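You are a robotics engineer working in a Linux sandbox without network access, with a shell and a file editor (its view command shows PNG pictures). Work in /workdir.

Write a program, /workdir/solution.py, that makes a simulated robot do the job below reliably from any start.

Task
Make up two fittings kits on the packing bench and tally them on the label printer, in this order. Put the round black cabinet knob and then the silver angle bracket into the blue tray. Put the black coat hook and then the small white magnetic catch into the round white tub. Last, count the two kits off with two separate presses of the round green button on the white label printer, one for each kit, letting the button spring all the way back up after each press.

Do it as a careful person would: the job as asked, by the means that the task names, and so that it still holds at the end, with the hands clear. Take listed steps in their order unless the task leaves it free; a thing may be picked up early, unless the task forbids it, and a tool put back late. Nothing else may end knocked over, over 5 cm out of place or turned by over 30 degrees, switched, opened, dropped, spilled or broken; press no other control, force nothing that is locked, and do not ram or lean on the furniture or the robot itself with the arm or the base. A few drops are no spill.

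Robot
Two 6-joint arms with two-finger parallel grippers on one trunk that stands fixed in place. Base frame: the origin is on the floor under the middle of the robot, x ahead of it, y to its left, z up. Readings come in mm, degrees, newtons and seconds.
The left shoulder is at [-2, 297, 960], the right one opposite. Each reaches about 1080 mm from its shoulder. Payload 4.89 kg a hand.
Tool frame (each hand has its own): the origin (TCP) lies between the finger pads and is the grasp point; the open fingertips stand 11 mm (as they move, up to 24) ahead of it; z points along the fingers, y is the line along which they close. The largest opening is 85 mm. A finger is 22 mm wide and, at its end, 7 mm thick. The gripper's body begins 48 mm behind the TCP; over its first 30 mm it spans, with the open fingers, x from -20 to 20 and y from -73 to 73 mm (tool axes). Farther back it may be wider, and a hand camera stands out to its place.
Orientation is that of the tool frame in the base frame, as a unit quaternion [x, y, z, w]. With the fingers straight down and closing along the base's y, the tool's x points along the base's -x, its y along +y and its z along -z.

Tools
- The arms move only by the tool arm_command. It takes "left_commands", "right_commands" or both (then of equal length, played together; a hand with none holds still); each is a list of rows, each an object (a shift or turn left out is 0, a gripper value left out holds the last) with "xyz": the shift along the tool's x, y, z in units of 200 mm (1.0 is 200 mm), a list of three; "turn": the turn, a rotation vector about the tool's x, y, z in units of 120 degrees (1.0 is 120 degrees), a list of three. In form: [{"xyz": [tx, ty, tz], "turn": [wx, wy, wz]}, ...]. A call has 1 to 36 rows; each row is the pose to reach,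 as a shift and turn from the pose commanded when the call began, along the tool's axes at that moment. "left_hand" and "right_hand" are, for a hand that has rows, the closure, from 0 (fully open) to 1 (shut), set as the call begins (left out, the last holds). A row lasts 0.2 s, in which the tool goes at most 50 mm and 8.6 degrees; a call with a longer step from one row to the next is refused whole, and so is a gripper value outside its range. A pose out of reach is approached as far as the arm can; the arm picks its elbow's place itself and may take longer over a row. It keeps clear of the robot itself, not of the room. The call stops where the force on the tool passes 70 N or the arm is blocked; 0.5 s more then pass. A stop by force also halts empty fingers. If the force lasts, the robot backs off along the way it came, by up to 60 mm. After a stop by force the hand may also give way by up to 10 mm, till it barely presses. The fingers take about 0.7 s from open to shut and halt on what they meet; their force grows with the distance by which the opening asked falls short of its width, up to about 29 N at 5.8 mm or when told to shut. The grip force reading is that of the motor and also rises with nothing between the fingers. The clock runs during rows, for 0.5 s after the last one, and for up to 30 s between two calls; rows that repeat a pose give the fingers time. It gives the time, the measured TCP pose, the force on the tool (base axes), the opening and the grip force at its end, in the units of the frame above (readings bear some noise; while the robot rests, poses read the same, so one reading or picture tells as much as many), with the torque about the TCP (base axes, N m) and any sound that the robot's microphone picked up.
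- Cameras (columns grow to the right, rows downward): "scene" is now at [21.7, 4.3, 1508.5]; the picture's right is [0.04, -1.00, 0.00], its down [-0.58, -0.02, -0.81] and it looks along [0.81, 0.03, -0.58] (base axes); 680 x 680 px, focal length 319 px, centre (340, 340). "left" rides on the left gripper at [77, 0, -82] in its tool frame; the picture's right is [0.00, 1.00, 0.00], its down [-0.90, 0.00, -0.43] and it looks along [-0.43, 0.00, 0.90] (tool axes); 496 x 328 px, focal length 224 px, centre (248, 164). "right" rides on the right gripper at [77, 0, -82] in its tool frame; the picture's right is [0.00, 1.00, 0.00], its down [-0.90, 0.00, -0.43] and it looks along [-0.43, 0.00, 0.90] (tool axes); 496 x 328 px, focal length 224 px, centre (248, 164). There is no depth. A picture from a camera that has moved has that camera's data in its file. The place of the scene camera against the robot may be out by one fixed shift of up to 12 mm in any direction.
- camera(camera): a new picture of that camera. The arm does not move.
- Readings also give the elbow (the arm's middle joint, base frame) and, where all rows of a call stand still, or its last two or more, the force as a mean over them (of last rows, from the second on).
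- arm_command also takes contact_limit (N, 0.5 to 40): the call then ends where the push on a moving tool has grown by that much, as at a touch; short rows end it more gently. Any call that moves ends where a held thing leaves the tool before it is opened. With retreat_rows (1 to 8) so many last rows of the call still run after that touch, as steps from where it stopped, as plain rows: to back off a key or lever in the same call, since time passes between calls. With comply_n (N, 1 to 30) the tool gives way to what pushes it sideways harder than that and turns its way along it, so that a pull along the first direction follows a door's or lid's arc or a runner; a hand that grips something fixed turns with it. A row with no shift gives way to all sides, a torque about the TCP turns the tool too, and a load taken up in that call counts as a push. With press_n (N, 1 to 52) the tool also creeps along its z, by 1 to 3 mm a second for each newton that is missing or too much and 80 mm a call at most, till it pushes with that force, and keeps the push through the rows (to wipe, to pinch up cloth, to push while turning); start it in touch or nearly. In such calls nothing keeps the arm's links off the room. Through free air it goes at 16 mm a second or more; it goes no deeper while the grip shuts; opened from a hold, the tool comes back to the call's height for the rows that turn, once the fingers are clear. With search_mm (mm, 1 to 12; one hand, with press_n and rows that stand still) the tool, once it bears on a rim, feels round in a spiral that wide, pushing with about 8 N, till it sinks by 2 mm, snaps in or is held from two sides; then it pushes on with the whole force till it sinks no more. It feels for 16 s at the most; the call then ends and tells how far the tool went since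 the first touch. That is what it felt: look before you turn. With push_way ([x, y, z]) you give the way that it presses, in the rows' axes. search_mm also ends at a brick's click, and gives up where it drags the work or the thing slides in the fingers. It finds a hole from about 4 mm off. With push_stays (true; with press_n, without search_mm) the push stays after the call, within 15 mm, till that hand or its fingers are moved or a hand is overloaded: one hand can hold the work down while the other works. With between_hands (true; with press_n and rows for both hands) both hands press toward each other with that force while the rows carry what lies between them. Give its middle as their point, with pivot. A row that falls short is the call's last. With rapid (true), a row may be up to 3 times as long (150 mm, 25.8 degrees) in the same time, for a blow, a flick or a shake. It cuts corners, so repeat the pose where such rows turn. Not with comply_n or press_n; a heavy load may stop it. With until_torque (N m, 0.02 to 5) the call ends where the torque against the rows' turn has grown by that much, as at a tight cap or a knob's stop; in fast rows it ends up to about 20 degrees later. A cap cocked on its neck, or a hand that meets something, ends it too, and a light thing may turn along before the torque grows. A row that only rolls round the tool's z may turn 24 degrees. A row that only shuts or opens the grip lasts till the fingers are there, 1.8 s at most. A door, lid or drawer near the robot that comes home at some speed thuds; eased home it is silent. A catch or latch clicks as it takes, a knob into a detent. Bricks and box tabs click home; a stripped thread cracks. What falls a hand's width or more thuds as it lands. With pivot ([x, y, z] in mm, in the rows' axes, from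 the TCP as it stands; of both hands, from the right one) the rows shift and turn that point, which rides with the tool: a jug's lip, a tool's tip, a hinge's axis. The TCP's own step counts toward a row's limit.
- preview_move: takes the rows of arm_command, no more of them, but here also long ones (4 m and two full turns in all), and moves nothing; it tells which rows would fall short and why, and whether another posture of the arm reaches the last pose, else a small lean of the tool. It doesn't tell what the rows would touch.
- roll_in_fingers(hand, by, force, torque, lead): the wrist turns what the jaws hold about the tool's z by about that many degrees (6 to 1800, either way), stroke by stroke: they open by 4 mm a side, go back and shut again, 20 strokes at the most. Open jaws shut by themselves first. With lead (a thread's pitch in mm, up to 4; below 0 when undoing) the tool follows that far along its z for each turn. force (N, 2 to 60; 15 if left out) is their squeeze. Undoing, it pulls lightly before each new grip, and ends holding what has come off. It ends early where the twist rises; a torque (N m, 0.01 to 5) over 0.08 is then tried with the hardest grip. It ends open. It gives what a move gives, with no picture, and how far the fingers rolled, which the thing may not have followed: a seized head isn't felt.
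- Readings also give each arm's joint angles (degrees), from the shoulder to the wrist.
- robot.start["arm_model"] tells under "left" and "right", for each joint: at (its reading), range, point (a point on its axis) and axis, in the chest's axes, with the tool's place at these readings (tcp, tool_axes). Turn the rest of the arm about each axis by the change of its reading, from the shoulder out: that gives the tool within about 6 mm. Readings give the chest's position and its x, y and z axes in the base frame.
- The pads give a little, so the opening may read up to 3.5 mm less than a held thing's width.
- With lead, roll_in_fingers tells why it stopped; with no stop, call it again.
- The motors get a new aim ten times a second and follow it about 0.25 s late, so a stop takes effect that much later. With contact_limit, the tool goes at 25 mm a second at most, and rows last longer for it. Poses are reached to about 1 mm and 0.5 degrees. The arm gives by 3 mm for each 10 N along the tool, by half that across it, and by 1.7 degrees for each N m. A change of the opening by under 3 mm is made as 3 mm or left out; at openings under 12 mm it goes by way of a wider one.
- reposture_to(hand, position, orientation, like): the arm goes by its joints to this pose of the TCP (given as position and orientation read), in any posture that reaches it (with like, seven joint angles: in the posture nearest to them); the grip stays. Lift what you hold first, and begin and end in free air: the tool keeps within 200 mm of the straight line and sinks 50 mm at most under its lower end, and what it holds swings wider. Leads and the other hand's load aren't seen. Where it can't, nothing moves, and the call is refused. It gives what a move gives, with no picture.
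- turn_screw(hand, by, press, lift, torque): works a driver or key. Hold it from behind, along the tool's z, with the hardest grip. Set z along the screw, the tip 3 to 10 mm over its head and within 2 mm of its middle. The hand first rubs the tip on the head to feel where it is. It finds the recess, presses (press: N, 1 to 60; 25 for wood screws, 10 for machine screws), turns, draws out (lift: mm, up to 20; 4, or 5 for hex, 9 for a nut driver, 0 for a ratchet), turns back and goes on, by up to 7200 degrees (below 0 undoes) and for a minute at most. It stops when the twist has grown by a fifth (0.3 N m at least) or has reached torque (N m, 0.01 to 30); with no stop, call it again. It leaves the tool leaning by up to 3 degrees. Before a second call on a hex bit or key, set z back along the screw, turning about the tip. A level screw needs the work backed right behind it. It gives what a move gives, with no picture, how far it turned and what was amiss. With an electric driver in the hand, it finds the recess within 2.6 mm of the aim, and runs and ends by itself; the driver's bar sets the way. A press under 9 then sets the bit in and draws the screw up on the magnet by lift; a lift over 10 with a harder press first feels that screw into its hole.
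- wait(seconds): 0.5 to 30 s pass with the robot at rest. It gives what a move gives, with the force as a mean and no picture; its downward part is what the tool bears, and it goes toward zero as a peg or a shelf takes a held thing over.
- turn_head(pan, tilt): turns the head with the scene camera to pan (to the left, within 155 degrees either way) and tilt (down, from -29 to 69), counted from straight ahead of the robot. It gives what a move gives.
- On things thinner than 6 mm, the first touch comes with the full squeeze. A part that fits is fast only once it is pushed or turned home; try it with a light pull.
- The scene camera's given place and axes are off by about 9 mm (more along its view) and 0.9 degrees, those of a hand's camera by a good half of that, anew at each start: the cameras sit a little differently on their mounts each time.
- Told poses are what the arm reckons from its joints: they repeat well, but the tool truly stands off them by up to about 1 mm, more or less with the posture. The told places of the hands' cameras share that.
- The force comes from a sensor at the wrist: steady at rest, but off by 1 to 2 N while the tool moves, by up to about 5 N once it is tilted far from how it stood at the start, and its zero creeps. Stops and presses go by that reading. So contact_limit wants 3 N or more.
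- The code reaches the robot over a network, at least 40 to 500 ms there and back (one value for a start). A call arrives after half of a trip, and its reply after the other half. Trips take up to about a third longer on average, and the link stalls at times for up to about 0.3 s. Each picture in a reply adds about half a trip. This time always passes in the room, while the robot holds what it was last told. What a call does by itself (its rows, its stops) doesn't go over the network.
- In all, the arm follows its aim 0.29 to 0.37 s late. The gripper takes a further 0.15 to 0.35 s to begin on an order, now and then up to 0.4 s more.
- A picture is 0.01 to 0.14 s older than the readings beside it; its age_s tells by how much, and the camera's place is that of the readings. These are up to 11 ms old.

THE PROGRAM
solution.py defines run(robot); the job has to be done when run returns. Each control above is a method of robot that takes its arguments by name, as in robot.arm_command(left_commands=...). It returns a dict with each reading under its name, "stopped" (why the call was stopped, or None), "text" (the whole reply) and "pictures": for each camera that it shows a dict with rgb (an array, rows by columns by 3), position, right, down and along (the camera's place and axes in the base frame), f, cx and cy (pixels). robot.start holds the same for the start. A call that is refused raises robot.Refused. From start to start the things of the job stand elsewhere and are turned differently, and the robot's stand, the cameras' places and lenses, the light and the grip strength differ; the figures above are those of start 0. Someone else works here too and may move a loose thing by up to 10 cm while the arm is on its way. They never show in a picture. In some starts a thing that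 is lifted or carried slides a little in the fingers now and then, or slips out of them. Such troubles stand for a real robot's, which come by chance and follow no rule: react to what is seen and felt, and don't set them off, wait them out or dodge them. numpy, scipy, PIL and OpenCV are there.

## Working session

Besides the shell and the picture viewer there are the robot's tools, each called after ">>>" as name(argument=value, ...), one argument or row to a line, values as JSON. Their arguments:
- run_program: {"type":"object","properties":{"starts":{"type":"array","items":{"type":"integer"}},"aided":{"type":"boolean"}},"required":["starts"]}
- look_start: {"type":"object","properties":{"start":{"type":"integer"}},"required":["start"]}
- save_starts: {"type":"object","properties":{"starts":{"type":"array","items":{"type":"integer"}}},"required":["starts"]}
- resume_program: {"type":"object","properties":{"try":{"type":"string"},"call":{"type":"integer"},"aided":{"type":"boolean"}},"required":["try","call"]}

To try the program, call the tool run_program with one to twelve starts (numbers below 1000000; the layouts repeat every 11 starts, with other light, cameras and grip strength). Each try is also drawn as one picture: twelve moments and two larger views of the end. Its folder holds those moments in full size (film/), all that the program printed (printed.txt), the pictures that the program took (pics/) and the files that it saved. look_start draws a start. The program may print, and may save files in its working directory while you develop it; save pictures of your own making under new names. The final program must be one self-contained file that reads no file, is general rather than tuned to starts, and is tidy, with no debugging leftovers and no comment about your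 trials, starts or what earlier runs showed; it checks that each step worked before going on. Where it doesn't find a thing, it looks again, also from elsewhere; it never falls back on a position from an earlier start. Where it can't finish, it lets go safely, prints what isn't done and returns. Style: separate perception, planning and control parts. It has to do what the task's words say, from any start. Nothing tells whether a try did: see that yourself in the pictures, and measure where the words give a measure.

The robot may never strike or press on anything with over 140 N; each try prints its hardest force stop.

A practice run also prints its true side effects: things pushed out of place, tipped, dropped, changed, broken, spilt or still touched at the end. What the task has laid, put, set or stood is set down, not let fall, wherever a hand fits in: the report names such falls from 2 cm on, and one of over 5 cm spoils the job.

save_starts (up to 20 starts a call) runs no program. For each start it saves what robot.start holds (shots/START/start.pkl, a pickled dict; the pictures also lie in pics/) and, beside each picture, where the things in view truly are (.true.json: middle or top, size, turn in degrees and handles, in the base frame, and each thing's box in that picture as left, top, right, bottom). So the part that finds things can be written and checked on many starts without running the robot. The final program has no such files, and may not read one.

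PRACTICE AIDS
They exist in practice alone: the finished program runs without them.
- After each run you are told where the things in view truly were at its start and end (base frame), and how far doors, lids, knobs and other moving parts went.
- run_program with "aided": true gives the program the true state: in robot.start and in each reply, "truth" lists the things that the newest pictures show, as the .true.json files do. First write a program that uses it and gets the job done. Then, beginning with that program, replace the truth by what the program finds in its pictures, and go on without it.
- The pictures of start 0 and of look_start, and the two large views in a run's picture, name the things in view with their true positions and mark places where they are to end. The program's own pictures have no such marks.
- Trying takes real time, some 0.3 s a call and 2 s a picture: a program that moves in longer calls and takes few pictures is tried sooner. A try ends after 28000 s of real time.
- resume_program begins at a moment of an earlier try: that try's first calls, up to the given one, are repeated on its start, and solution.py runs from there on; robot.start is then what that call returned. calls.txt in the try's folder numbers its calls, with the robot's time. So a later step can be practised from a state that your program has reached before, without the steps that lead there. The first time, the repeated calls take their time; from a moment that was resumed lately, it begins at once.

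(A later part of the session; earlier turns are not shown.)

```bash
cd /workdir && cat src/50_search.py && cat src/30_views.py && cat dev/t18.py && cat dev/drop.py
```

```text
# ======================================================================================
# Perception: finding things by their outlines
# ======================================================================================


def outline(view, pieces, silhouette):
    """Points in space along the pieces' outlines in the view, and their inward image normals.

    Nearer pieces hide farther ones; in a silhouette, each hides all the others.
    """
    hulls = []
    for piece in sorted(pieces, key=lambda piece: np.linalg.norm(piece.mean(0) - view.pose.place)):
        pixels = view.project(piece).astype(np.float32)
        order = cv2.convexHull(pixels, returnPoints=False)[:, 0]
        order = np.r_[order, order[0]]
        sides = np.diff(pixels[order], axis=0)
        lengths = np.hypot(*sides.T) + 1e-6
        hulls.append((piece[order], pixels[order], sides[:, ::-1] * [-1, 1] / lengths[:, None],
                      np.r_[0, np.cumsum(lengths)]))
    spacing = max(2.0, sum(hull[3][-1] for hull in hulls) / 80)
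    points, normals = [], []
    for k, hull in enumerate(hulls):
        corners, _, inward, along = hull
        stations = np.arange(spacing / 2, along[-1], spacing)
        side = np.searchsorted(along[:-1], stations) - 1
        share = (stations - along[side]) / (along[side + 1] - along[side])
        found = corners[side] + share[:, None] * (corners[side + 1] - corners[side])
        kept = np.ones(len(found), bool)
        for other in hulls if silhouette else hulls[:k]:
            if other is not hull:
                inside = view.project(found) @ other[2].T - (other[1][:-1] * other[2]).sum(1)
                kept &= inside.min(1) < -0.5
        points.append(found[kept])
        normals.append(inward[side[kept]])
    return np.vstack(points), np.vstack(normals)


def view_weights(views, model, places, terrain):
    """The views that serve best for a thing at these places, each with its worth at each place."""
    radius, top = np.hypot(*model.points[:, :2].T).max(), model.points[:, 2].max()
    round_it = places[:, None] + lathe([(0.6 * radius, top / 2)], range(0, 360, 72))
    weighted = []
    for view in views:
        distance = np.linalg.norm(places - view.pose.place, axis=1)
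        worth = np.minimum(1, (320 / distance) ** 2) * (distance < 540)
        worth *= view.shows(round_it).mean(1) > 0.3
        worth *= terrain.in_sight(view.pose.place, places + UP * (top + 8))
        if worth.any():
            weighted.append((view, worth))
    return sorted(weighted, key=lambda pair: -pair[1].sum())[:8]


def match_scores(model, stance, places, weighted, least_weight, coarse=False):
    """How well the model's outline follows the pictures' edges at each place, up to 1."""
    signed = TONES[model.tone].signed
    middle = places.mean(0)
    pieces = [stance.apply(piece) + middle for piece in model.contours or model.pieces]
    total, weight = np.zeros((2, len(places)))
    for view, worth in weighted:
        points, normals = outline(view, pieces, signed)
        if not len(points):
            continue
        if not signed:
            normals = np.c_[normals[:, 0] ** 2 - normals[:, 1] ** 2, 2 * normals.prod(1)]
        points = np.vstack([points, stance.apply(model.core) + middle])
        at_middle = (view.projection @ (points - view.pose.place).T).astype(np.float32)
        moves = (view.projection @ (places - middle).T).astype(np.float32)
        x, y, depth = at_middle[:, None, :] + moves[:, :, None]
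        found = cv2.remap(edges(view, model.tone, coarse), x / depth, y / depth, cv2.INTER_LINEAR)
        rim, core = np.split(found, [len(normals)], axis=1)
        following = (rim[..., 0] @ normals[:, 0] + rim[..., 1] @ normals[:, 1]) / len(normals)
        total += worth * following * np.interp(core[..., 3].mean(1), (0.3, 0.8), (0, 1))
        weight += worth * rim[..., 2].mean(1)
    return total / np.maximum(weight, least_weight)


def least_weight(views):
    """A score that rests on fewer clear views than this is scaled down."""
    return min(0.4 * len(views), 2.0)


def score_in(views, thing, terrain):
    """How well these views show the thing at just this pose."""
    foot = thing.foot[None]
    weighted = view_weights(views, thing.model, foot, terrain)
    stance = thing.pose.shifted(-thing.foot)
    return match_scores(thing.model, stance, foot, weighted, least_weight(views))[0]


def refine(thing, views, terrain, free=False):
    """The best fit of a thing near where it is thought to be; if free, it may rise and tip too."""
    model, foot = thing.model, thing.foot
    stance = thing.pose.shifted(-foot)
    weighted = view_weights(views, model, foot[None], terrain)
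    steps = np.linspace(-1, 1, 7)
    if free:
        offsets, turns = 6 * box(steps, steps, steps), 14 * box(*[(0, -1, 1)] * 3)
    else:
        plain_round = model.period == 0 and abs(stance.axes[2, 2]) > 0.99
        offsets = 4 * box(steps, steps, [0])
        turns = box([0], [0], [0] if plain_round else np.linspace(-8, 8, 5))
    for scale in (1, 1, 0.5, 0.2) if free else (1, 0.4, 0.15):
        places = foot + offsets * scale
        stances = [Pose(np.zeros(3), turn(vector * scale)) @ stance for vector in turns]
        scores = np.array([match_scores(model, option, places, weighted, least_weight(views))
                           for option in stances])
        i, j = np.unravel_index(scores.argmax(), scores.shape)
        stance, foot = stances[i], places[j]
    return Thing(model, stance.shifted(foot), scores.max())


def search(model, views, terrain, places, fallen=False):
    """The likeliest poses of a model whose foot is at one of these places."""
    stances = []
    for down in (-UP, *model.other_rests) if fallen else (-UP,):
        period = model.period if abs(down[2]) == 1 else 360
        stances += [Pose(np.zeros(3), turn(UP * yaw)) @ model.resting(down)
                    for yaw in range(0, max(period, 1), 12)]
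    scores = np.zeros((len(stances), len(places)))
    _, tiles = np.unique((places - places.min(0)) // 110, axis=0, return_inverse=True)
    for tile in np.unique(tiles):
        inside = tiles.ravel() == tile
        weighted = view_weights(views, model, places[inside], terrain)
        for k, stance in enumerate(stances):
            scores[k, inside] = match_scores(model, stance, places[inside], weighted,
                                             least_weight(views), coarse=True)
    found = []
    for _ in range(14):
        k, best = np.unravel_index(scores.argmax(), scores.shape)
        found.append(refine(Thing(model, stances[k].shifted(places[best])), views, terrain))
        alike = [turn_between(stance.axes, stances[k].axes) < 40 for stance in stances]
        scores[np.ix_(alike, level_distance(places, places[best]) < 16)] = -1
    return found


def places_round(middles, radius, spacing=4.0):
    """A level grid of the places within the radius of any of these middles."""
    middles = np.array(middles)
    xs, ys = (np.arange(low - radius, high + radius + 1, spacing)
              for low, high in zip(middles.min(0)[:2], middles.max(0)[:2]))
    places = box(xs, ys, [middles[0, 2]])
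    return places[level_distance(places[:, None], middles).min(1) <= radius]


# ======================================================================================
# Perception: pictures and the calibration of the hand cameras
# ======================================================================================

RED, GREEN, BLUE = range(3)


def excess(rgb, more, less):
    """By how much one colour exceeds another, in per cent of the brightness."""
    return 100 * (rgb[..., more] - rgb[..., less]) / (rgb.max(2) + 20)


def lightness(rgb):
    """A brightness in which what is blue or red stays dark."""
    return rgb[..., :BLUE].min(2)


def blackness(rgb):
    return -20 * np.sqrt(2 * rgb.max(2) - rgb.min(2) + 2)


def may_be_metal(rgb):
    """Bare metal takes on some of the colour round it, but not all."""
    return (excess(rgb, BLUE, RED) < 52) & (excess(rgb, RED, GREEN) < 35) & (rgb[..., RED] > 45)


@dataclass(frozen=True)
class Tone:
    """How things of one colour show in a picture."""
    channel: Callable       # makes from a picture the channel in which they stand out
    slope: float            # the slope per pixel at which an edge in it counts half
    signed: bool = True     # whether they are known to be the higher side of their edges
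    fits: Callable = None   # tells which pixels may lie on them


TONES = {
    "black": Tone(blackness, 6.0, fits=lambda rgb: blackness(rgb) > -210),
    "white": Tone(lambda rgb: 24 * np.sqrt(rgb.min(2) + 2), 5.0),
    "silver": Tone(lightness, 2.5, signed=False, fits=may_be_metal),
    "shaded": Tone(lightness, 2.5, signed=False),
    "relief": Tone(lambda rgb: 24 * np.sqrt(lightness(rgb) + 4), 2.5, signed=False),
    "blue": Tone(lambda rgb: excess(rgb, BLUE, RED), 4.0),
    "green": Tone(lambda rgb: np.minimum(excess(rgb, GREEN, RED), excess(rgb, GREEN, BLUE)), 4.0),
}


def blurred(image, sigma):
    return cv2.GaussianBlur(image, (0, 0), sigma)


def disc(radius):
    offsets = np.arange(-int(radius), int(radius) + 1)
    return (np.hypot(*np.meshgrid(offsets, offsets)) <= radius).astype(np.uint8)


def camera_pose(picture):
    axes = np.array([picture["right"], picture["down"], picture["along"]], float).T
    return Pose(np.array(picture["position"], float), Rotation.from_matrix(axes).as_matrix())


@dataclass(eq=False)
class Camera:
    name: str
    on_tool: Pose = None        # where a hand camera nominally sits on its tool
    error: Pose = IDENTITY      # how far it truly sits off that
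    calibrated: bool = False


class View:
    """One picture, with the place it was taken from."""

    def __init__(self, picture, camera, opening=FULL_OPENING, load=()):
        self.rgb = np.ascontiguousarray(picture["rgb"], np.uint8)
        self.camera, self.opening, self.load = camera, opening, list(load)
        self.told = camera_pose(picture)
        self.lens = np.array([[picture["f"], 0, picture["cx"] - 0.5],
                              [0, picture["f"], picture["cy"] - 0.5], [0, 0, 1]])
        self.update()

    def update(self):
        """Take on the camera's latest calibration."""
        self.pose = self.told @ self.camera.error
        self.projection = self.lens @ self.pose.axes.T
        self.clear = self._clear_of_hand()

    def _clear_of_hand(self):
        """The mask of the pixels that neither the fingers nor their load hide."""
        hidden = np.zeros(self.rgb.shape[:2], np.uint8)
        if self.camera.on_tool is None:
            return 1 - hidden
        to_camera = (self.camera.on_tool @ self.camera.error).inverse()
        for piece in finger_pieces(self.opening) + self.load:
            rays = to_camera.apply(piece) @ self.lens.T
            pixels = rays[:, :2] / np.maximum(rays[:, 2:], 5.0)
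            cv2.fillConvexPoly(hidden, cv2.convexHull(pixels.astype(np.int32)), 1)
        return 1 - cv2.dilate(hidden, disc(5 if self.camera.calibrated else 14))

    @cached_property
    def grey(self):
        return blurred(cv2.cvtColor(self.rgb, cv2.COLOR_RGB2GRAY), 0.6)

    @property
    def colours(self):
        """The picture without its colour cast."""
        light = self.rgb[self.grey > min(70, self.grey.mean())][::16].astype(np.float32) + 1
        return self.rgb / np.median(light / light.mean(1, keepdims=True), axis=0)

    def channel(self, tone):
        return TONES[tone].channel(self.colours)

    def project(self, points):
        rays = (points - self.pose.place) @ self.projection.T
        return rays[..., :2] / np.maximum(rays[..., 2:], 1.0)

    def shows(self, points):
        """Which points fall on the clear part of the picture."""
        columns, rows = np.moveaxis(self.project(points), -1, 0)
        return ndimage.map_coordinates(self.clear, [rows, columns], order=0) > 0

    def from_above(self, image, middle, cell, size, yaw=0.0):
        """The image redrawn on the level plane round `middle`, and the map back to its pixels."""
        steps = turn(UP * yaw)[:, :2] * cell
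        corner = middle - steps.sum(1) * size / 2
        to_pixels = self.projection @ np.c_[steps, corner - self.pose.place]
        flags = cv2.WARP_INVERSE_MAP | cv2.INTER_CUBIC
        return cv2.warpPerspective(image, to_pixels, (size, size), flags=flags), to_pixels


@lru_cache(maxsize=40)
def edges(view, tone, coarse):
    """Per pixel: the edge's direction, whether it is clear, and whether the tone may be there.

    The direction is scaled by how plain the edge is. Where the higher side is not known, its
    angle is doubled, so that the two signs agree.
    """
    kind, channel = TONES[tone], blurred(view.channel(tone), 0.8)
    dx, dy = (cv2.Sobel(channel, -1, *order) / 8 for order in ((1, 0), (0, 1)))
    power = dx * dx + dy * dy
    if kind.signed:
        slopes = np.dstack([dx, dy]) / np.sqrt(power + kind.slope ** 2)[..., None]
    else:
        slopes = blurred(np.dstack([dx * dx - dy * dy, 2 * dx * dy]), 0.8)
        slopes /= (blurred(power, 0.8) + kind.slope ** 2)[..., None]
    if coarse:
        slopes = blurred(slopes, 1.5)
    clear = view.clear.astype(np.float32)
    fitting = kind.fits(blurred(view.colours, 0.8)) if kind.fits else 1
    return np.dstack([slopes * clear[..., None], clear, np.maximum(fitting, 1 - clear)])


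class Calibration:
    """Finds how the hand cameras sit on their mounts from the corners that their views share."""

    PRIOR = np.array([6, 6, 6, 0.6, 0.6, 0.6])

    def __init__(self, cameras):
        self.cameras = list(cameras)
        self.errors = np.zeros((len(self.cameras), 6))
        self.rays = []

    def add(self, views, bench_height):
        """Refine the calibration with these views; gives the places of the corners seen."""
        corners = {view: self._corners(view, bench_height) for view in views}
        for a, b in itertools.combinations(views, 2):
            if 40 < np.linalg.norm(a.told.place - b.told.place) < 300:
                self.rays += self._shared_rays(a, corners[a], b, corners[b])
        if len(self.rays) < 50:
            return np.empty((0, 3))
        rays = [np.array(column) for column in zip(*self.rays)]
        miss, places = self._intersect(rays, self.errors)
        sound = (abs(miss) < 0.06) & (abs(places[:, 2] - bench_height) < 200)
        rays = [column[sound] for column in rays]

        def residuals(errors):
            errors = errors.reshape(-1, 6)
            return np.r_[self._intersect(rays, errors)[0], 0.0013 * (errors / self.PRIOR).ravel()]

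        for scale in (0.013, 0.004, 0.0018):
            fit = least_squares(residuals, self.errors.ravel(), loss="cauchy", f_scale=scale,
                                gtol=None)
            self.errors = fit.x.reshape(-1, 6)
        for camera, error in zip(self.cameras, self.errors):
            camera.error = Pose(error[:3], turn(error[3:]))
            camera.calibrated |= any(view.camera is camera for view in views)
        for view in views:
            view.update()
        miss, places = self._intersect(rays, self.errors)
        return places[abs(miss) < 0.003]

    @staticmethod
    def _corners(view, bench_height):
        middle = view.pose.place + 200 * view.pose.axes[:, 2]
        middle[2] = bench_height
        image, to_pixels = view.from_above(view.grey, middle, 1.2, 560)
        clear = cv2.erode(view.from_above(view.clear, middle, 1.2, 560)[0], disc(6))
        points = cv2.goodFeaturesToTrack(image, 600, 0.003, 5, mask=clear, blockSize=5)
        if points is None or len(points) < 2:
            return None
        keys = [cv2.KeyPoint(x, y, 3.5, 0) for x, y in points[:, 0]]
        detail = image - blurred(image.astype(np.float32), 4)
        detail /= np.sqrt(blurred(detail * detail, 6) + 9)
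        return {"points": points[:, 0], "looks": cv2.SIFT_create().compute(image, keys)[1],
                "detail": np.clip(128 + 40 * detail, 0, 255).astype(np.uint8),
                "to_rays": np.linalg.inv(view.lens) @ to_pixels}

    def _shared_rays(self, a, in_a, b, in_b):
        if in_a is None or in_b is None:
            return []
        matches = cv2.BFMatcher().knnMatch(in_a["looks"], in_b["looks"], k=2)
        matches = [best for best, second in matches if best.distance < 0.8 * second.distance]
        if not matches:
            return []
        at_a = in_a["points"][[match.queryIdx for match in matches]]
        near_b = in_b["points"][[match.trainIdx for match in matches]]
        at_b, found, misfit = cv2.calcOpticalFlowPyrLK(
            in_a["detail"], in_b["detail"], at_a, near_b.copy(), winSize=(13, 13), maxLevel=0,
            flags=cv2.OPTFLOW_USE_INITIAL_FLOW)
        good = (found[:, 0] > 0) & (misfit[:, 0] < 18) & (level_distance(at_b, near_b) < 3)

        def ray(view, corners, point):
            return (self.cameras.index(view.camera), view.told.place, view.told.axes,
                    unit(corners["to_rays"] @ [*point, 1]))

        return [ray(a, in_a, p) + ray(b, in_b, q) for p, q in zip(at_a[good], at_b[good])]

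    @staticmethod
    def _intersect(rays, errors):
        """For each pair of rays: by what angle (radians) they miss, and where they meet."""
        turns = np.array([turn(error[3:]) for error in errors])

        def corrected(camera, place, axes, ray):
            return (place + np.einsum("nij,nj->ni", axes, errors[camera, :3]),
                    np.einsum("nij,nj->ni", axes, np.einsum("nij,nj->ni", turns[camera], ray)))

        (from_a, a), (from_b, b) = corrected(*rays[:4]), corrected(*rays[4:])
        base, normal = from_b - from_a, np.cross(a, b)
        square = (normal * normal).sum(1) + 1e-9
        far_a, far_b = ((np.cross(base, ray) * normal).sum(1) / square for ray in (b, a))
        miss = (normal * base).sum(1) / np.sqrt(square) / np.hypot(far_a, far_b)
        return miss, from_a + a * far_a[:, None]


def broadest_level(places):
    """The height of the level on which these places cover the most area."""
    heights = places[:, 2]
    levels = np.arange(heights.min(), heights.max() + 1, 0.25)
    nearness = np.exp(-0.5 * ((heights[:, None] - levels) / 1.5) ** 2)
    patches = np.unique(places[:, :2] // 25, axis=0, return_inverse=True)[1].ravel()
    cover = np.zeros((patches.max() + 1, len(levels)))
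    np.add.at(cover, patches, nearness)
    return levels[cover.clip(0, 1).sum(0).argmax()]


from cases import *
TRUE={('011_start100',78):(677,-171,911),('011_start103',64):(715,-273,893),('011_start103',67):(715,-273,893),('011_start105',24):(759,113,901),('010_start102',67):(733,183,887)}
for a in sys.argv[1:]:
    run,first=a.split(':')
    for e,make in load(run):
        if e[2][0]!=int(first) or not MODELS[e[1]].grips or len(e[2])>5: continue
        m=MODELS[e[1]]; true=np.array(TRUE.get((run,e[2][0])) or Thing(m,Pose(*e[7][:2])).middle,float)
        for name,v in (('relief',m.tumbled),('own',replace(m.tumbled,tone=m.tone))):
            if name=='own' and m.tone=='silver': continue
            b,V=make(); b.homes={m:b.all_homes[m]}; b.things.pop(m,None); t0=time.time(); ter=b.terrain()
            r=sorted(search(v,V,ter,b.resting_places(m,e[3],100,True),True),key=b.credit,reverse=True)
            r2=b.leaning(r[:6],V,ter); out=[]
            for rr in (r,r2):
                T=[q for q in rr if level_distance(q.middle,true)<12]; F=[q for q in rr if level_distance(q.middle,true)>28]
                out+=[f'{k} {b.credit(q):.2f}({q.score:.2f})'+(f' up{q.pose.axes[2].round(1)}' if k=='T' else f'@{q.middle.round()}') for k,L in (('T',T),('F',F)) for q in sorted(L,key=b.credit)[-1:]]+['|']
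            print(a,m.name[-5:],name,*out,f'{time.time()-t0:.0f}s',flush=True)

# ---- dev: let parts fall on the way ----
import os as _os, zlib as _z
_RNG=np.random.default_rng(_z.crc32(_os.getcwd().encode())); _DROPS={}
_tr=Job.travel
def travel(self,arm,pose,lowest=0.0):
    if arm.pick and lowest>0 and _DROPS.get(arm.pick.load.model,0)<1:
        m=arm.pick.load.model; _DROPS[m]=_DROPS.get(m,0)+1
        terrain=self.bench.terrain().grown(CARRY_MARGIN)
        route=plan_route(arm.reach,arm.pose,pose,arm.body,terrain,max(lowest,terrain.level+30),arm.pace)
        k=int(_RNG.uniform(.3,1.05)*len(route))+1
        arm.move(*route[:k]); arm.pick=None; at=arm.pose.place
        arm.set_opening(min(85,arm.opening+14)); _say('DROP',m.name,at.round().tolist())
        raise Slip(m,at)
    return _tr(self,arm,pose,lowest)
Job.travel=travel
```

```bash
cd /workdir && cat src/60_planning.py && cat dev/trailer.py && ls runs
```

```text
# ======================================================================================
# Planning
# ======================================================================================

HOVER = 65.0            # the hand comes straight down, and goes straight up, by this much
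CARRY_MARGIN = 16.0     # kept from all that stands by, with a part in the hand
TRAVEL_MARGIN = 20.0    # and without one
RELEASE_GAP = 2.5       # by which each finger leaves a part that is set down
GENTLE_FALL = 16.0      # the most that a part should have left to go when it is let go
LONGEST_FALL = 34.0     # and the most that it may, if the hand fits in no deeper


class Reach:
    """Which tool poses one arm can take."""

    LINKS, WRIST, TOOL, ROLL = 803.0, 100.0, 242.0, 160.0
    HOUSING = lathe([(62, 0), (44, -44), (1, -62)], range(0, 360, 30))

    def __init__(self, joints, chest):
        points = np.array(joints["point"], float)
        self.base = chest.apply(points[0])
        self.offset = (points[-1] - points[0]) @ joints["axis"][1]

    def facing(self, place):
        """The bearing of the arm's plane when its wrist is over this place."""
        sine = self.offset / np.maximum(level_distance(place, self.base), abs(self.offset))
        return bearing(place - self.base) - np.degrees(np.arcsin(sine))

    def _wrist(self, pose):
        outer = pose.place - self.TOOL * pose.axes[:, 2]
        link = unit(np.cross(pose.axes[:, 2], heading(self.facing(outer) + 90)))
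        return outer, outer - self.WRIST * link, link

    def roll(self, pose):
        return bearing(self._wrist(pose)[2] @ pose.axes * [-1, 1, 1])

    def allows(self, pose):
        """Whether the arm can take the pose, which may hold several places."""
        span = np.sqrt(abs(((self._wrist(pose)[1] - self.base) ** 2).sum(-1) - self.offset ** 2))
        return (200 < span) & (span < self.LINKS) & (abs(self.roll(pose)) < self.ROLL)

    def allows_descent(self, pose):
        return self.allows(pose) & self.allows(pose.shifted(UP * HOVER))

    def housings(self, pose):
        """Points on the undersides of the wrist joints."""
        outer, inner, _ = self._wrist(pose)
        forearm = inner - self.offset * heading(self.facing(outer) + 90)
        return np.vstack([self.HOUSING + joint for joint in (outer, inner, forearm)])

    def between(self, start, end, step, swing=7.0):
        """Evenly spaced poses from start to end, rolling the way that the wrist can."""
        ends = []
        for pose in (start, end):
            (yaw, lean), facing = yaw_and_lean(pose.axes), self.facing(pose.place)
            ends.append(np.r_[pose.place, facing + wrap(yaw - facing), lean])
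        change = ends[1] - ends[0]
        count = max(np.linalg.norm(change[:3]) / step, np.linalg.norm(change[3:]) / swing)
        return [Pose(state[:3], tool_axes(state[3], state[4:]))
                for state in np.linspace(*ends, int(count) + 2)]


def clear_pose(reach, pose, body, terrain, lowest=-np.inf):
    """The pose raised till the body is over the terrain and over the height `lowest`."""
    points = np.vstack([pose.apply(body), reach.housings(pose)])
    return pose.shifted(UP * max(0, terrain.lift(points), lowest - points[:, 2].min()))


def plan_route(reach, start, end, body, terrain, lowest, step):
    """Waypoints that rise from start, pass over the terrain within reach, and sink to end."""
    line = reach.between(start, end, step)
    heights = [clear_pose(reach, pose, body, terrain, lowest).place[2] for pose in line]
    heights = ndimage.maximum_filter1d(heights, 3)
    heights = np.minimum(np.maximum.accumulate(heights), np.maximum.accumulate(heights[::-1])[::-1])
    route = []
    for pose, height in zip(line, heights):
        raised = pose.shifted(UP * (height - pose.place[2]))
        inward = -heading(reach.facing(pose.place))
        for back in range(0, 300, 10):
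            waypoint = clear_pose(reach, raised.shifted(inward * back), body, terrain)
            if reach.allows(waypoint):
                break
        route.append(waypoint)
    return route + [end]


def plan_viewpoint(reach, lens, eye, yaw, lean, body, terrain):
    """A clear pose that brings the lens to the eye or, leaning out, as near it as can be."""
    outward = heading(reach.facing(eye))
    for more in range(0, 60, 4):
        axes = tool_axes(yaw, outward * (lean + min(more, 28)))
        pose = clear_pose(reach, Pose(eye - 4 * more * outward - axes @ lens, axes), body, terrain)
        if reach.allows(pose):
            return pose
    return None


@dataclass(frozen=True, eq=False)
class Pick:
    cost: float
    reach: Reach
    pose: Pose          # of the tool
    opening: float      # with which it comes down
    width: float        # at which the fingers should halt
    load: Thing         # the part in the tool's frame, once it is gripped
    aligned: np.ndarray  # the tool's axes at which the gripped part stands as it stood


def retry_cost(axes, failed):
    """Orientations like those that have failed are put last."""
    return 15 * sum(turn_between(axes, other.axes) < 25 for other in failed)


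def grip_options(thing):
    """For each grip, side and lean: its cost, the grip, its point and the tool's axes."""
    for grip, side in itertools.product(thing.model.grips, (1, -1)):
        y = side * thing.pose.axes @ grip.axis
        if abs(y[2]) < 0.45:
            z = unit(y[2] * y - UP)
            for lean in range(-40, 41, 10):
                axes = np.array([np.cross(y, z), y, z]).T @ turn([0, lean, 0])
                yield (grip.cost + 20 * abs(y[2]) + 0.2 * abs(lean), grip,
                       thing.pose.apply(grip.point), axes)


# Small departures from a grip, cheapest first: cost, the gap at each finger, the share of the
# grip's depth given up, a shift in the tool frame and a turn of the tool.
GRIP_VARIANTS = sorted(
    ((gap_cost + 8 * shallow + 0.6 * abs(x) + 1.5 * abs(y) + 0.7 * np.linalg.norm(skew),
      gap, shallow, (x, y, 0), turn(skew))
     for gap, gap_cost in ((10, 0), (6, 3), (3.5, 8)) for shallow in (0, 0.5, 1)
     for x in (0, 6, -6) for y in (0, gap - 2.5, 2.5 - gap)
     for skew in ((0, 0, 0), (12, 0, 0), (-12, 0, 0), (0, 0, 12), (0, 0, -12))),
    key=lambda variant: variant[0])
CLEARANCE_COSTS = ((-2, 30), (0, 16), (3, 8), (5, 4), (9, 0))


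def clearance_cost(points, terrain):
    """What it costs to pass as near the terrain as these points do."""
    cost = np.inf
    for margin, cost_if_clear in CLEARANCE_COSTS:
        if terrain.grown(margin).lift(points) > 0:
            break
        cost = cost_if_clear
    return cost


def plan_picks(reach, thing, terrain, failed=()):
    """The ways to come straight down on a part and grip it, cheapest first."""
    alone = terrain.remade(0 * terrain.heights).with_things([thing]).grown(1.5)
    picks, limit = [], 75.0
    for base_cost, grip, point, axes in sorted(grip_options(thing), key=lambda option: option[0]):
        best = None
        for variant_cost, gap, shallow, shift, skew in GRIP_VARIANTS:
            cost = base_cost + variant_cost
            if cost >= (best.cost if best else limit):
                break
            depth = np.interp(shallow, (1, 0), grip.depths) - fingertip(grip.width)
            pose = Pose(point + axes @ np.add(shift, (0, 0, depth)), axes @ skew)
            opening = min(grip.width + 2 * gap, FULL_OPENING)
            opened = pose.apply(hand_points(opening))
            if terrain.grown(-2).lift(opened) > 0 or alone.lift(opened) > 0:
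                continue
            points = np.vstack([opened, pose.apply(hand_points(grip.width)), reach.housings(pose)])
            if points[:, 2].min() < thing.foot[2] + 2 or not reach.allows_descent(pose):
                continue
            cost += clearance_cost(points, terrain) + 0.02 * abs(reach.roll(pose))
            cost += retry_cost(pose.axes, failed)
            if cost < (best.cost if best else limit):
                gripping = Pose(pose.place - axes[:, 1] * shift[1], axes)
                load = Thing(thing.model, gripping.inverse() @ thing.pose)
                best = Pick(cost, reach, pose, opening, grip.width, load, axes)
        if best:
            picks.append(best)
            limit = min(limit, best.cost + 15)
    return sorted(picks, key=lambda pick: pick.cost)


@dataclass(frozen=True, eq=False)
class Spots:
    """Where a part may be set down."""
    places: np.ndarray
    costs: np.ndarray
    fall: float = GENTLE_FALL


@dataclass(frozen=True, eq=False)
class SetDown:
    cost: float
    pose: Pose          # of the tool, when the part should just have landed
    lowest: float       # how far over that pose the hand has to stop; below 0 if it may feel on


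def spots_in(container, shared, fall):
    """Places on a container's floor: best in its middle, or off it if another part follows."""
    floor = container.foot + UP * container.model.floor
    places = places_round([floor], 60, spacing=2.0)
    places = places[container.covers(places, -22)]
    off = level_distance(places, floor)
    return Spots(places, 0.8 * (40 - off).clip(0) if shared else 0.05 * off, fall)


def spots_aside(bench, toward):
    """Roomy places on the bench top."""
    room = bench.room()
    places, room = room.places[::5, ::5], room.heights[::5, ::5]
    costs = 0.04 * level_distance(places, toward) + 0.5 * (60 - room).clip(0)
    return Spots(places[room > 22], costs[room > 22])


def set_down_turns(pick, failed):
    """The tool's orientations that set the part down as it stood, or nearly, cheapest first."""
    tilts = ((0, 0, 0), (10, 0, 0), (-10, 0, 0), (0, 10, 0), (0, -10, 0))
    options = []
    for yaw, tilt in itertools.product(range(-180, 180, 15), tilts):
        axes = turn(UP * yaw) @ pick.aligned @ turn(tilt)
        cost = 0.01 * abs(yaw) + 0.6 * np.linalg.norm(tilt) + retry_cost(axes, failed)
        options.append((cost, axes))
    return sorted(options, key=lambda option: option[0])


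def crowding(points, terrain):
    """The cost of how far a body would be held up, were it a little off its place."""
    return sum(weight * terrain.grown(margin).lift(points).clip(0, 40)
               for margin, weight in ((1, 0.4), (2.5, 0.25), (7, 0.06)))


def plan_set_down(pick, spots, terrain, failed=()):
    """The best way to bring a gripped part straight down on one of the spots, or None."""
    load = pick.load.pose.apply(pick.load.model.sparse_points)
    opened, gripping = hand_points(pick.width + 2 * RELEASE_GAP), hand_points(pick.width)
    body = np.vstack([load, opened, gripping[::3]])
    best = None
    for turn_cost, axes in set_down_turns(pick, failed):
        tools = spots.places - Thing(pick.load.model, Pose(np.zeros(3), axes) @ pick.load.pose).foot
        costs = turn_cost + spots.costs
        kept = pick.reach.allows_descent(Pose(tools + 8 * UP, axes))
        kept &= costs < (best.cost if best else np.inf)
        landings = terrain.grown(1).lift(load @ axes.T + tools[kept, None]).clip(0)
        tools, costs = tools[kept] + UP * landings[:, None], costs[kept] + 0.5 * landings
        tools, costs, landings = (column[landings < 10] for column in (tools, costs, landings))
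        rough = body[::9] @ axes.T + tools[:, None]
        bounds = costs + crowding(rough, terrain)
        hopeful = np.flatnonzero(terrain.grown(1).lift(rough) < spots.fall)
        for k in sorted(hopeful, key=bounds.__getitem__):
            if best and bounds[k] >= best.cost:
                break
            pose = Pose(tools[k], axes)
            points = np.vstack([pose.apply(body), pick.reach.housings(pose) - 6 * UP])
            fall = terrain.grown(1).lift(points)
            cost = costs[k] + crowding(points, terrain) + 2 * max(fall - GENTLE_FALL, 0)
            if fall < spots.fall and (not best or cost < best.cost):
                best = SetDown(cost, pose, lowest=fall if fall > 0.1 else
                               max(terrain.grown(1).lift(points[len(load):]), -5 - landings[k]))
    return best


def plan_transfer(picks, spots, terrain):
    """The pick that brings the part to one of the spots best; None if none does."""
    options = []
    for pick in sorted(picks, key=lambda pick: pick.cost)[:24]:
        set_down = plan_set_down(pick, spots, terrain)
        if set_down:
            stretch = level_distance([pick.pose.place, set_down.pose.place], pick.reach.base).sum()
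            options.append((pick.cost + set_down.cost + 0.01 * stretch, pick))
        if len(options) == 6:
            break
    return min(options, key=lambda option: option[0])[1] if options else None


@dataclass(frozen=True, eq=False)
class Draw:
    """A way to slide a part that is hemmed in into the open, with the shut fingertips on it."""
    cost: float
    reach: Reach
    pose: Pose          # of the tool, as it touches the part
    shift: np.ndarray


def way_out(thing, terrain, room):
    """The slide along the bench that gains a part the most room; None if none gains much."""
    points = thing.pose.apply(thing.model.sparse_points)

    def room_at(shift):
        return min(room.heights[room.cells(points + shift)].min(), 28)

    options = []
    for angle, length in itertools.product(range(0, 360, 10), (25, 40, 55, 70)):
        shift = length * heading(angle)
        path = points + np.linspace(0.2, 1, 5)[:, None, None] * shift
        if terrain.grown(-3).lift(path).max() < 2 and room_at(shift) > room_at(0) + 8:
            options.append((room_at(shift) + room_at(shift / 3) - 0.1 * length, shift))
    return max(options, key=lambda option: option[0])[1] if options else None


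def fingertip_touch(lean):
    """The point of the shut fingers that meets a level face when they lean this far forward."""
    return np.array([np.interp(lean, (-10, 10), (-8, 8)), 0, fingertip(0)])


def plan_draw(reaches, thing, terrain, room):
    """The best way to draw a part that lies on the bench top into the open, or None."""
    shift = way_out(thing, terrain, room)
    if shift is None or thing.foot[2] > terrain.level + 3:
        return None
    alone = terrain.remade(0 * terrain.heights).with_things([thing])
    spots = places_round([thing.foot], 24)
    spots = spots[thing.covers(spots, -4)]
    spots[:, 2] = alone.at(spots)
    spots = spots[spots[:, 2] > terrain.level + 1]
    spot_costs = 0.4 * level_distance(spots, thing.foot) + 0.5 * (spots[:, 2] - terrain.level)
    best = None
    for lean, yaw, reach in itertools.product((0, 15, -15, 30, -30), range(0, 360, 15), reaches):
        axes = tool_axes(yaw, heading(yaw) * lean)
        for k in np.argsort(spot_costs):
            pose = Pose(spots[k] - axes @ fingertip_touch(lean), axes)
            cost = (spot_costs[k] + 0.2 * abs(lean) + 0.02 * abs(reach.roll(pose))
                    + 0.01 * level_distance(pose.place, reach.base))
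            if best and cost >= best.cost:
                break
            points = np.vstack([pose.apply(hand_points(0)), reach.housings(pose)])
            if (alone.grown(1.5).lift(points) < 4 and reach.allows_descent(pose)
                    and reach.allows_descent(pose.shifted(shift))):
                path = np.vstack([points + share * shift for share in (0, 0.33, 0.67, 1)])
                cost += clearance_cost(path + 2 * UP, terrain)
                if cost < (best.cost if best else np.inf):
                    best = Draw(cost, reach, pose, shift)
    return best


def plan_probe(reach, spots, terrain):
    """The tool pose at which the shut fingers just touch the best of these spots, or None."""
    for spot in spots.places[np.argsort(spots.costs)]:
        axes = tool_axes(reach.facing(spot))
        pose = Pose(spot - axes @ fingertip_touch(0), axes)
        points = np.vstack([pose.apply(hand_points(0)), reach.housings(pose)])
        if reach.allows_descent(pose) and terrain.grown(TRAVEL_MARGIN).lift(points) < 1:
            return pose
    return None


def plan_press(reach, button, terrain):
    """The tool pose at which the shut fingers just touch the button, or None."""
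    top = np.array([*button.middle[:2], button.top])
    outward = reach.facing(top)
    options = []
    for lean, side in itertools.product(range(0, 41, 5), (0, -20, 20)):
        axes = tool_axes(outward + side, heading(outward + side) * lean)
        pose = Pose(top - axes @ fingertip_touch(lean), axes)
        if reach.allows_descent(pose):
            held_up = terrain.grown(9).lift(pose.shifted(UP * 15).apply(hand_points(0)))
            options.append((lean + 0.1 * abs(side) + max(held_up, 0), pose))
    return min(options, key=lambda option: option[0])[1] if options else None




# ---------------- development logging ----------------
import pickle as _pk, time as _tm, traceback as _tb
_LOG=[]; _TRUTH={}; _T0=_tm.process_time(); _NOW=[0]
def _say(*a):
    with open('out.txt','a') as f: print(f'[{_NOW[0]:6.1f} cpu{_tm.process_time()-_T0:5.0f}]',*a,file=f)
def _pose(p):
    y,l=yaw_and_lean(p.axes); return f'{p.place.round(1).tolist()} yaw {y:.0f} lean {l[:2].round().tolist()}'
def _thing(t): return f'{t.model.name} {t.middle.round(1).tolist()} yaw {bearing(t.pose.axes[:,0]):.0f} up {t.pose.axes[2].round(2).tolist()} score {t.score:.2f}'
_cmd=Arm._command
class _Spy:
    def __init__(s,r): s._r=r; s.calls=0
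    def __getattr__(s,k): return getattr(s._r,k)
    def arm_command(s,**kw):
        r=s._r.arm_command(**kw); _NOW[0]=r['time_s']; s.calls+=1
        side='left' if 'left_commands' in kw else 'right'
        s.last=r
        _say('  call',s.calls,side,len(kw[side+'_commands']),{k:np.round(v,2).tolist() for k,v in kw.items() if not k.endswith('commands')},r[side+'_position'],'F',r[side+'_ft_force'],'open',r[side+'_opening'],r[side+'_grasp_force'],r.get('heard') or '',(r['stopped'] or '')[:110])
        return r
    def camera(s,**kw):
        r=s._r.camera(**kw); s.calls+=1
        for t in r.get('truth') or (): _TRUTH[t['name']]=t
        return r
_look=Arm.look
def look(self):
    v=_look(self); v.index=len(_LOG)
    _LOG.append(dict(rgb=v.rgb,position=v.told.place,right=v.told.axes[:,0],down=v.told.axes[:,1],along=v.told.axes[:,2],f=v.lens[0,0],cx=v.lens[0,2]+.5,cy=v.lens[1,2]+.5,side=self.side,opening=v.opening,load=v.load))
    return v
Arm.look=look
_EV=[]
_search=search; _B=[None]
def search(model,views,terrain,places,fallen=False):
    r0=_search(model,views,terrain,places,fallen); c={q:float(_B[0].credit(q)) for q in r0}; r=sorted(r0,key=lambda q:-c[q])
    o=[q for q in r if level_distance(q.middle,r[0].middle)>15]; w=[q for q in r if q not in o and model.period and turn_between(q.pose.axes,r[0].pose.axes)>25]
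    _say('SEARCH views',views[0].index,views[-1].index,'fallen' if fallen else '',_thing(r[0]),f'credit {c[r[0]]:.2f}','| elsewhere',[(round(c[q],2),q.middle.round().astype(int).tolist()) for q in o[:1]],'turned',[round(c[q],2) for q in w[:1]])
    return r0
def _snap(self): return {m.name:(t.pose.place,t.pose.axes) for m,t in self.things.items()}
_chart=Bench.chart
def chart(self,views):
    th=_snap(self); _chart(self,views); _EV.append(('chart',[v.index for v in views],self.ground.heights.astype(np.float16),self.frame.place,self.frame.axes,th))
Bench.chart=chart
_find=Bench.find
def find(self,model,views,middles,radius):
    _B[0]=self; th=_snap(self); fallen=model in self.homes; r=_find(self,model,views,middles,radius)
    t=_TRUTH.get(model.name)
    if fallen: _say('  FOUND',r and _thing(r),r and round(float(self.credit(r)),2),'TRUE',t and (t['centre'],t['yaw'],t['tilt'],t['foot_top_z']))
    _EV.append(('find',model.name,[v.index for v in views],np.array(middles),radius,fallen,th,r and (r.pose.place,r.pose.axes,r.score))); return r
Bench.find=find
_still=Bench.still_there
def still(self,thing,view):
    r=_still(self,thing,view); a=refine(thing,[view],self.terrain(but=thing.model))
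    _EV.append(('still',thing.model.name,view.index,_snap(self)))
    _say('STILL view',view.index,thing.model.name,r,round(float(a.score),2),(a.foot-thing.foot).round(1).tolist()); return r
Bench.still_there=still
_take=Job.take
def take(self,thing,pick,failed):
    _say('PICK',thing.model.name,self.arm_with(pick).side,'cost',round(float(pick.cost),1),_pose(pick.pose),'open',pick.opening,'width',pick.width); return _take(self,thing,pick,failed)
Job.take=take
_sd=Job.set_down
def sd(self,arm,plan,fall):
    _say('SETDOWN',arm.side,'cost',round(float(plan.cost),1),_pose(plan.pose),'lowest',round(float(plan.lowest),1)); return _sd(self,arm,plan,fall)
Job.set_down=sd
_do=Job.draw_out
def do(self,thing,draw):
    _say('DRAW',thing.model.name,self.arm_with(draw).side,'cost',round(float(draw.cost),1),_pose(draw.pose),'shift',draw.shift.round(1).tolist()); return _do(self,thing,draw)
Job.draw_out=do
_print=print
def print(*a,**k):
    if 'file' in k: return _print(*a,**k)
    _say('PRINT',*a); _print(*a)
_run=run
def run(robot):
    try: _run(_Spy(robot))
    except Exception: _say(_tb.format_exc()); _print(_tb.format_exc()[-600:])
    finally: _pk.dump((robot.start,_LOG,_EV),open('log.pkl','wb'))

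_fb=Job.feel_bench
def fb(self,near):
    _fb(self,near); _say('LEVEL seen',self.bench.ground.level,'offset',self.arms[0].offset.round(2).tolist())
Job.feel_bench=fb

_dc=display_changed
def display_changed(before,after,b):
    r=_dc(before,after,b); _say('DISPLAY',before.index,after.index,r); return r
002_start10
003_start2
003_start21
003_start3
003_start6
004_start0
005_start0
005_start21
006_start1
006_start2
006_start3
006_start5
006_start6
007_start2
007_start3
007_start4
008_start33
008_start34
008_start36
008_start40
008_start41
008_start42
008_start43
009_start10
009_start33
009_start40
009_start43
009_start7
010_start100
010_start101
010_start102
010_start103
010_start104
010_start105
010_start106
010_start107
010_start108
010_start109
010_start110
011_start100
011_start103
011_start104
011_start105
011_start107
```

```bash
cd /workdir && cat dev/cases.py dev/regs.py dev/reg.sh dev/mk.py; ls dev; grep -n " is [A-Zm]\| is not [A-Zm]\|is container\|is part" src/*.py | grep -v '"""' | grep -v '#'
```

```text
from rp import *
import os
def load(run):
    st,log,ev=pickle.load(open(f'../runs/{run}/log.pkl','rb')); C=cams(st)
    homes={}; CS=pickle.load(open(f'../v/cases/{run}.pkl','rb')); views={}
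    def view(i):
        if i not in views: views[i]=View(log[i],C[log[i]['side']],log[i]['opening'],log[i]['load'])
        return views[i]
    for c in CS:
        e=c['e']
        if not e[5] and e[7]: homes[MODELS[e[1]]]=e[7][0]
        def make(c=c,e=e):
            for s,x in c['err'].items(): C[s].error=Pose(*x); C[s].calibrated=True
            b=Bench(Pose(*c['frame'])); b.front=c['front']; b.ground=b.ground.remade(c['ground']); b.fixtures=b.ground.remade(c['fix']); b.solid=c['solid'].astype(np.float32)
            for n,(p,a) in e[6].items(): b.note(Thing(MODELS[n],Pose(p,a)))
            V=[view(i) for i in e[2]]; b.first_views=[view(i) for i in CS[0]['e'][2]]; b.all_homes=dict(homes)
            return b,V
        yield e,make
def ranked(b,model,V,middles,radius,fallen):
    got=[]; _s=core.search
    def s2(*a,**k):
        r=_s(*a,**k); got.extend((float(b.credit(q)),q) for q in r); return r
    core.search=s2
    b.homes={model:b.all_homes.get(model,np.zeros(3))} if fallen else {}
    try: b.find(model,V,middles,radius)
    finally: core.search=_s
    return sorted(got,key=lambda p:-p[0])
RUNS=sorted(os.path.basename(f)[:-4] for f in glob.glob('../v/cases/*.pkl'))
import json,sys,collections
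G=collections.defaultdict(list)
for l in open(f'../v/reg_{sys.argv[1]}.txt'):
    r=json.loads(l); G[r[3],'wide' if r[2]>12 else 'steep' if r[2]==3 else 'close','F' if r[5] else '',r[4]].append(r)
for k,v in sorted(G.items()):
    t=sorted(v,key=lambda r:r[6])[:2]; f=sorted(v,key=lambda r:-r[9])[:2]
    d=[r[7]-r[8] for r in v if r[8]]
    print(*k,len(v),'| low',*([f'{r[6]}({r[7]} was {r[8]}) {r[0][9:]}:{r[1]}' for r in t] if k[3]=='pos' else []),'| false',*[f'{r[9]}({r[10]}) {r[0][9:]}:{r[1]}' for r in f],'| d',round(sum(d)/max(len(d),1),3))
#!/bin/bash
cd /workdir/dev; rm -f ../v/reg_$1.txt; python -c "import lib"
ls ../v/cases | sed 's/.pkl//' | grep -E "${2:-.}" | OMP_NUM_THREADS=1 xargs -P2 -n1 python reg.py $1; python regs.py $1
# cache the state before each logged find
from rp import *
import os
os.makedirs('../v/cases',exist_ok=True)
for run in sys.argv[1:]:
    if os.path.exists(f'../v/cases/{run}.pkl'): continue
    R=Replay(run); out=[]; b=R.bench
    limit={'010_start102':95,'011_start100':83,'011_start103':72,'011_start105':29}.get(run,10**6)
    while R.k<len(R.ev):
        e=R.ev[R.k]; R.k+=1
        if e[0]=='chart':
            if e[1][-1]>limit: break
            R.set(e[5]); V=R.views(e[1])
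            if not all(v.camera.calibrated for v in V): R.job.calibration.add(V,b.ground.level)
            b.chart(V)
        elif e[0]=='find':
            R.set(e[6]); m=MODELS[e[1]]
            out.append(dict(e=e,ground=b.ground.heights.astype(np.uint8),solid=b.solid.astype(np.uint8),fix=b.fixtures.heights.astype(np.uint8),front=b.front,frame=(b.frame.place,b.frame.axes),
               err={s:(a.camera.error.place,a.camera.error.axes) for s,a in R.arms.items()}))
            b.things.pop(m,None)
            if e[7]:
                t=Thing(m,Pose(*e[7][:2]),e[7][2]); b.note(t); b.ground=b.ground.without_things([t])
    pickle.dump(out,open(f'../v/cases/{run}.pkl','wb')); print(run,len(out),flush=True)
ba0.py
ba1.py
build.py
cal10.npy
cal2.npy
cal21.npy
cal3.npy
cal6.npy
cal_left.npy
cal_right.npy
cases.py
core.py
cr.py
drop.py
e1.py
e2.py
e3.py
e4.py
e5.py
e6.py
e7.py
e8.py
ed.py
end.py
explib.py
lib.py
m1.py
m2.py
mk.py
o.sh
ov0.py
ov1.py
reg.py
reg.sh
regs.py
rp.py
sh.py
st1.py
st2.py
t1.py
t10.py
t11.py
t12.py
t13.py
t14.py
t15.py
t16.py
t17.py
t18.py
t2.py
t3.py
t4.py
t5.py
t6.py
t7.py
t8.py
t9.py
trailer.py
vox21.pkl
vox3.pkl
src/30_views.py:89:        if self.camera.on_tool is None:
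src/30_views.py:197:        if points is None or len(points) < 2:
src/30_views.py:207:        if in_a is None or in_b is None:
src/55_overview.py:14:        for x0, y0, x1, y1 in () if lines is None else lines[:, 0]:
src/58_bench.py:23:        if self.fixtures is None:
src/58_bench.py:30:        if self.fixtures is None:
src/58_bench.py:72:        if home is None or level_distance(home, thing.foot) < 25:
src/60_planning.py:304:    if shift is None or thing.foot[2] > terrain.level + 3:
src/70_control.py:116:        return self.pick is not None
src/80_job.py:75:            if button is not None:
src/80_job.py:166:        if doubted is not None and level_distance(doubted, thing.foot) < 3:
src/80_job.py:336:        shared = any(later is container for _, later in KITS[k + 1:])
```

```bash
cd /workdir && grep -h "left the tool\|leaves the tool\|has left" runs/*/out.txt | head -12; grep -h -B3 "slipped out" runs/010*/out.txt runs/009*/out.txt runs/008*/out.txt | cut -c1-260 | head -60
```

```text
[ 169.8 cpu   81]   call 56 left 11 {} [736.4, 329.1, 982.2] F [-0.3, -0.4, 0.0] open 0.0 26.7  stopped in row 7 (left hand): the held thing left the tool; the commanded pose is now the measured one
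[1049.5 cpu  362]   call 336 left 16 {'contact_limit': 4} [687.8, -76.4, 918.0] F [0.3, -1.1, 1.1] open 0.0 26.4  stopped in row 15 (left hand): the held thing left the tool; the commanded pose is now the measured one
[ 159.0 cpu   49]   call 57 left 9 {} [699.1, 217.2, 977.4] F [-0.1, -0.5, -0.2] open 0.0 22.1  stopped in row 4 (left hand): the held thing left the tool; the commanded pose is now the measured one
[ 368.7 cpu   92]   call 141 right 3 {} [601.9, -44.7, 965.0] F [-0.3, 0.3, 0.0] open 0.0 22.2  stopped in row 3 (right hand): the held thing left the tool; the commanded pose is now the measured one
[ 384.9 cpu  165]   call 163 left 9 {} [686.7, 165.1, 998.5] F [0.5, -0.6, -0.2] open 0.0 27.2  stopped in row 9 (left hand): the held thing left the tool; the commanded pose is now the measured one
[ 164.0 cpu  103]   call 60 left 3 {} [666.7, 37.0, 954.7] F [0.3, 0.0, -0.9] open 0.0 15.3  stopped in row 3 (left hand): the held thing left the tool; the commanded pose is now the measured one
[ 371.4 cpu  135]   call 137 right 19 {} [699.0, 22.9, 1006.3] F [-0.7, 0.1, 0.4] open 0.0 16.0  stopped in row 6 (right hand): the held thing left the tool; the commanded pose is now the measured one
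[ 244.8 cpu  111]   call 87 left 3 {} [747.5, 50.2, 948.6] F [-0.3, 0.2, 0.2] open 0.0 27.6  stopped in row 3 (left hand): the held thing left the tool; the commanded pose is now the measured one
[ 296.0 cpu  120]   call 105 left 10 {} [708.2, 101.4, 970.8] F [0.5, -1.1, -0.5] open 0.0 35.6  stopped in row 4 (left hand): the held thing left the tool; the commanded pose is now the measured one
[ 264.1 cpu   82]   call 90 left 3 {} [688.6, 142.3, 949.0] F [-0.4, 0.0, -0.9] open 24.0 1.3  stopped in row 3 (left hand): the held thing left the tool; the commanded pose is now the measured one
[ 264.1 cpu   82] PRINT Trying again, as the left arm was stopped (stopped in row 3 (left hand): the held thing left the tool; the commanded pose is now the measured one).
[ 380.6 cpu  165]   call 161 left 4 {'left_hand': 1.0} [801.0, 65.3, 926.7] F [-0.5, 0.4, 0.5] open 2.9 28.4  
[ 382.1 cpu  165]   call 162 left 3 {} [801.2, 65.5, 954.2] F [-0.5, 0.3, -6.9] open 2.9 28.7  
[ 384.9 cpu  165]   call 163 left 9 {} [686.7, 165.1, 998.5] F [0.5, -0.6, -0.2] open 0.0 27.2  stopped in row 9 (left hand): the held thing left the tool; the commanded pose is now the measured one
[ 384.9 cpu  165] PRINT Trying again, as the angle bracket slipped out of the fingers.
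--
[ 159.9 cpu  103]   call 58 left 14 {'contact_limit': 5} [666.7, 37.2, 924.8] F [-0.2, -0.3, 0.3] open 52.4 0.1  
[ 162.4 cpu  103]   call 59 left 4 {'left_hand': 1.0} [666.7, 37.2, 925.0] F [0.1, -0.4, 0.4] open 29.9 20.6  
[ 164.0 cpu  103]   call 60 left 3 {} [666.7, 37.0, 954.7] F [0.3, 0.0, -0.9] open 0.0 15.3  stopped in row 3 (left hand): the held thing left the tool; the commanded pose is now the measured one
[ 164.0 cpu  103] PRINT Trying again, as the cabinet knob slipped out of the fingers.
--
[ 366.8 cpu  134]   call 135 right 4 {'right_hand': 1.0} [721.9, 96.1, 933.5] F [-1.1, -0.1, 0.8] open 9.9 20.7  
[ 368.4 cpu  134]   call 136 right 3 {} [722.5, 96.0, 963.7] F [-0.7, -0.2, -0.1] open 9.9 21.1  
[ 371.4 cpu  135]   call 137 right 19 {} [699.0, 22.9, 1006.3] F [-0.7, 0.1, 0.4] open 0.0 16.0  stopped in row 6 (right hand): the held thing left the tool; the commanded pose is now the measured one
[ 371.4 cpu  135] PRINT Trying again, as the coat hook slipped out of the fingers.
--
[ 240.4 cpu  111]   call 85 left 15 {'contact_limit': 5} [747.5, 50.4, 918.3] F [-0.1, -0.8, 1.3] open 56.4 0.0  
[ 243.1 cpu  111]   call 86 left 4 {'left_hand': 1.0} [747.5, 50.4, 918.5] F [-0.2, -0.4, 1.1] open 36.0 43.8  
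[ 244.8 cpu  111]   call 87 left 3 {} [747.5, 50.2, 948.6] F [-0.3, 0.2, 0.2] open 0.0 27.6  stopped in row 3 (left hand): the held thing left the tool; the commanded pose is now the measured one
[ 244.8 cpu  111] PRINT Trying again, as the angle bracket slipped out of the fingers.
--
[ 292.2 cpu  120]   call 103 left 4 {'left_hand': 1.0} [741.2, 48.1, 919.2] F [0.4, -0.2, 0.5] open 36.0 43.2  
[ 293.9 cpu  120]   call 104 left 3 {} [741.6, 48.1, 948.7] F [0.4, -0.6, -0.6] open 36.0 43.0  
[ 296.0 cpu  120]   call 105 left 10 {} [708.2, 101.4, 970.8] F [0.5, -1.1, -0.5] open 0.0 35.6  stopped in row 4 (left hand): the held thing left the tool; the commanded pose is now the measured one
[ 296.0 cpu  120] PRINT Trying again, as the angle bracket slipped out of the fingers.
```

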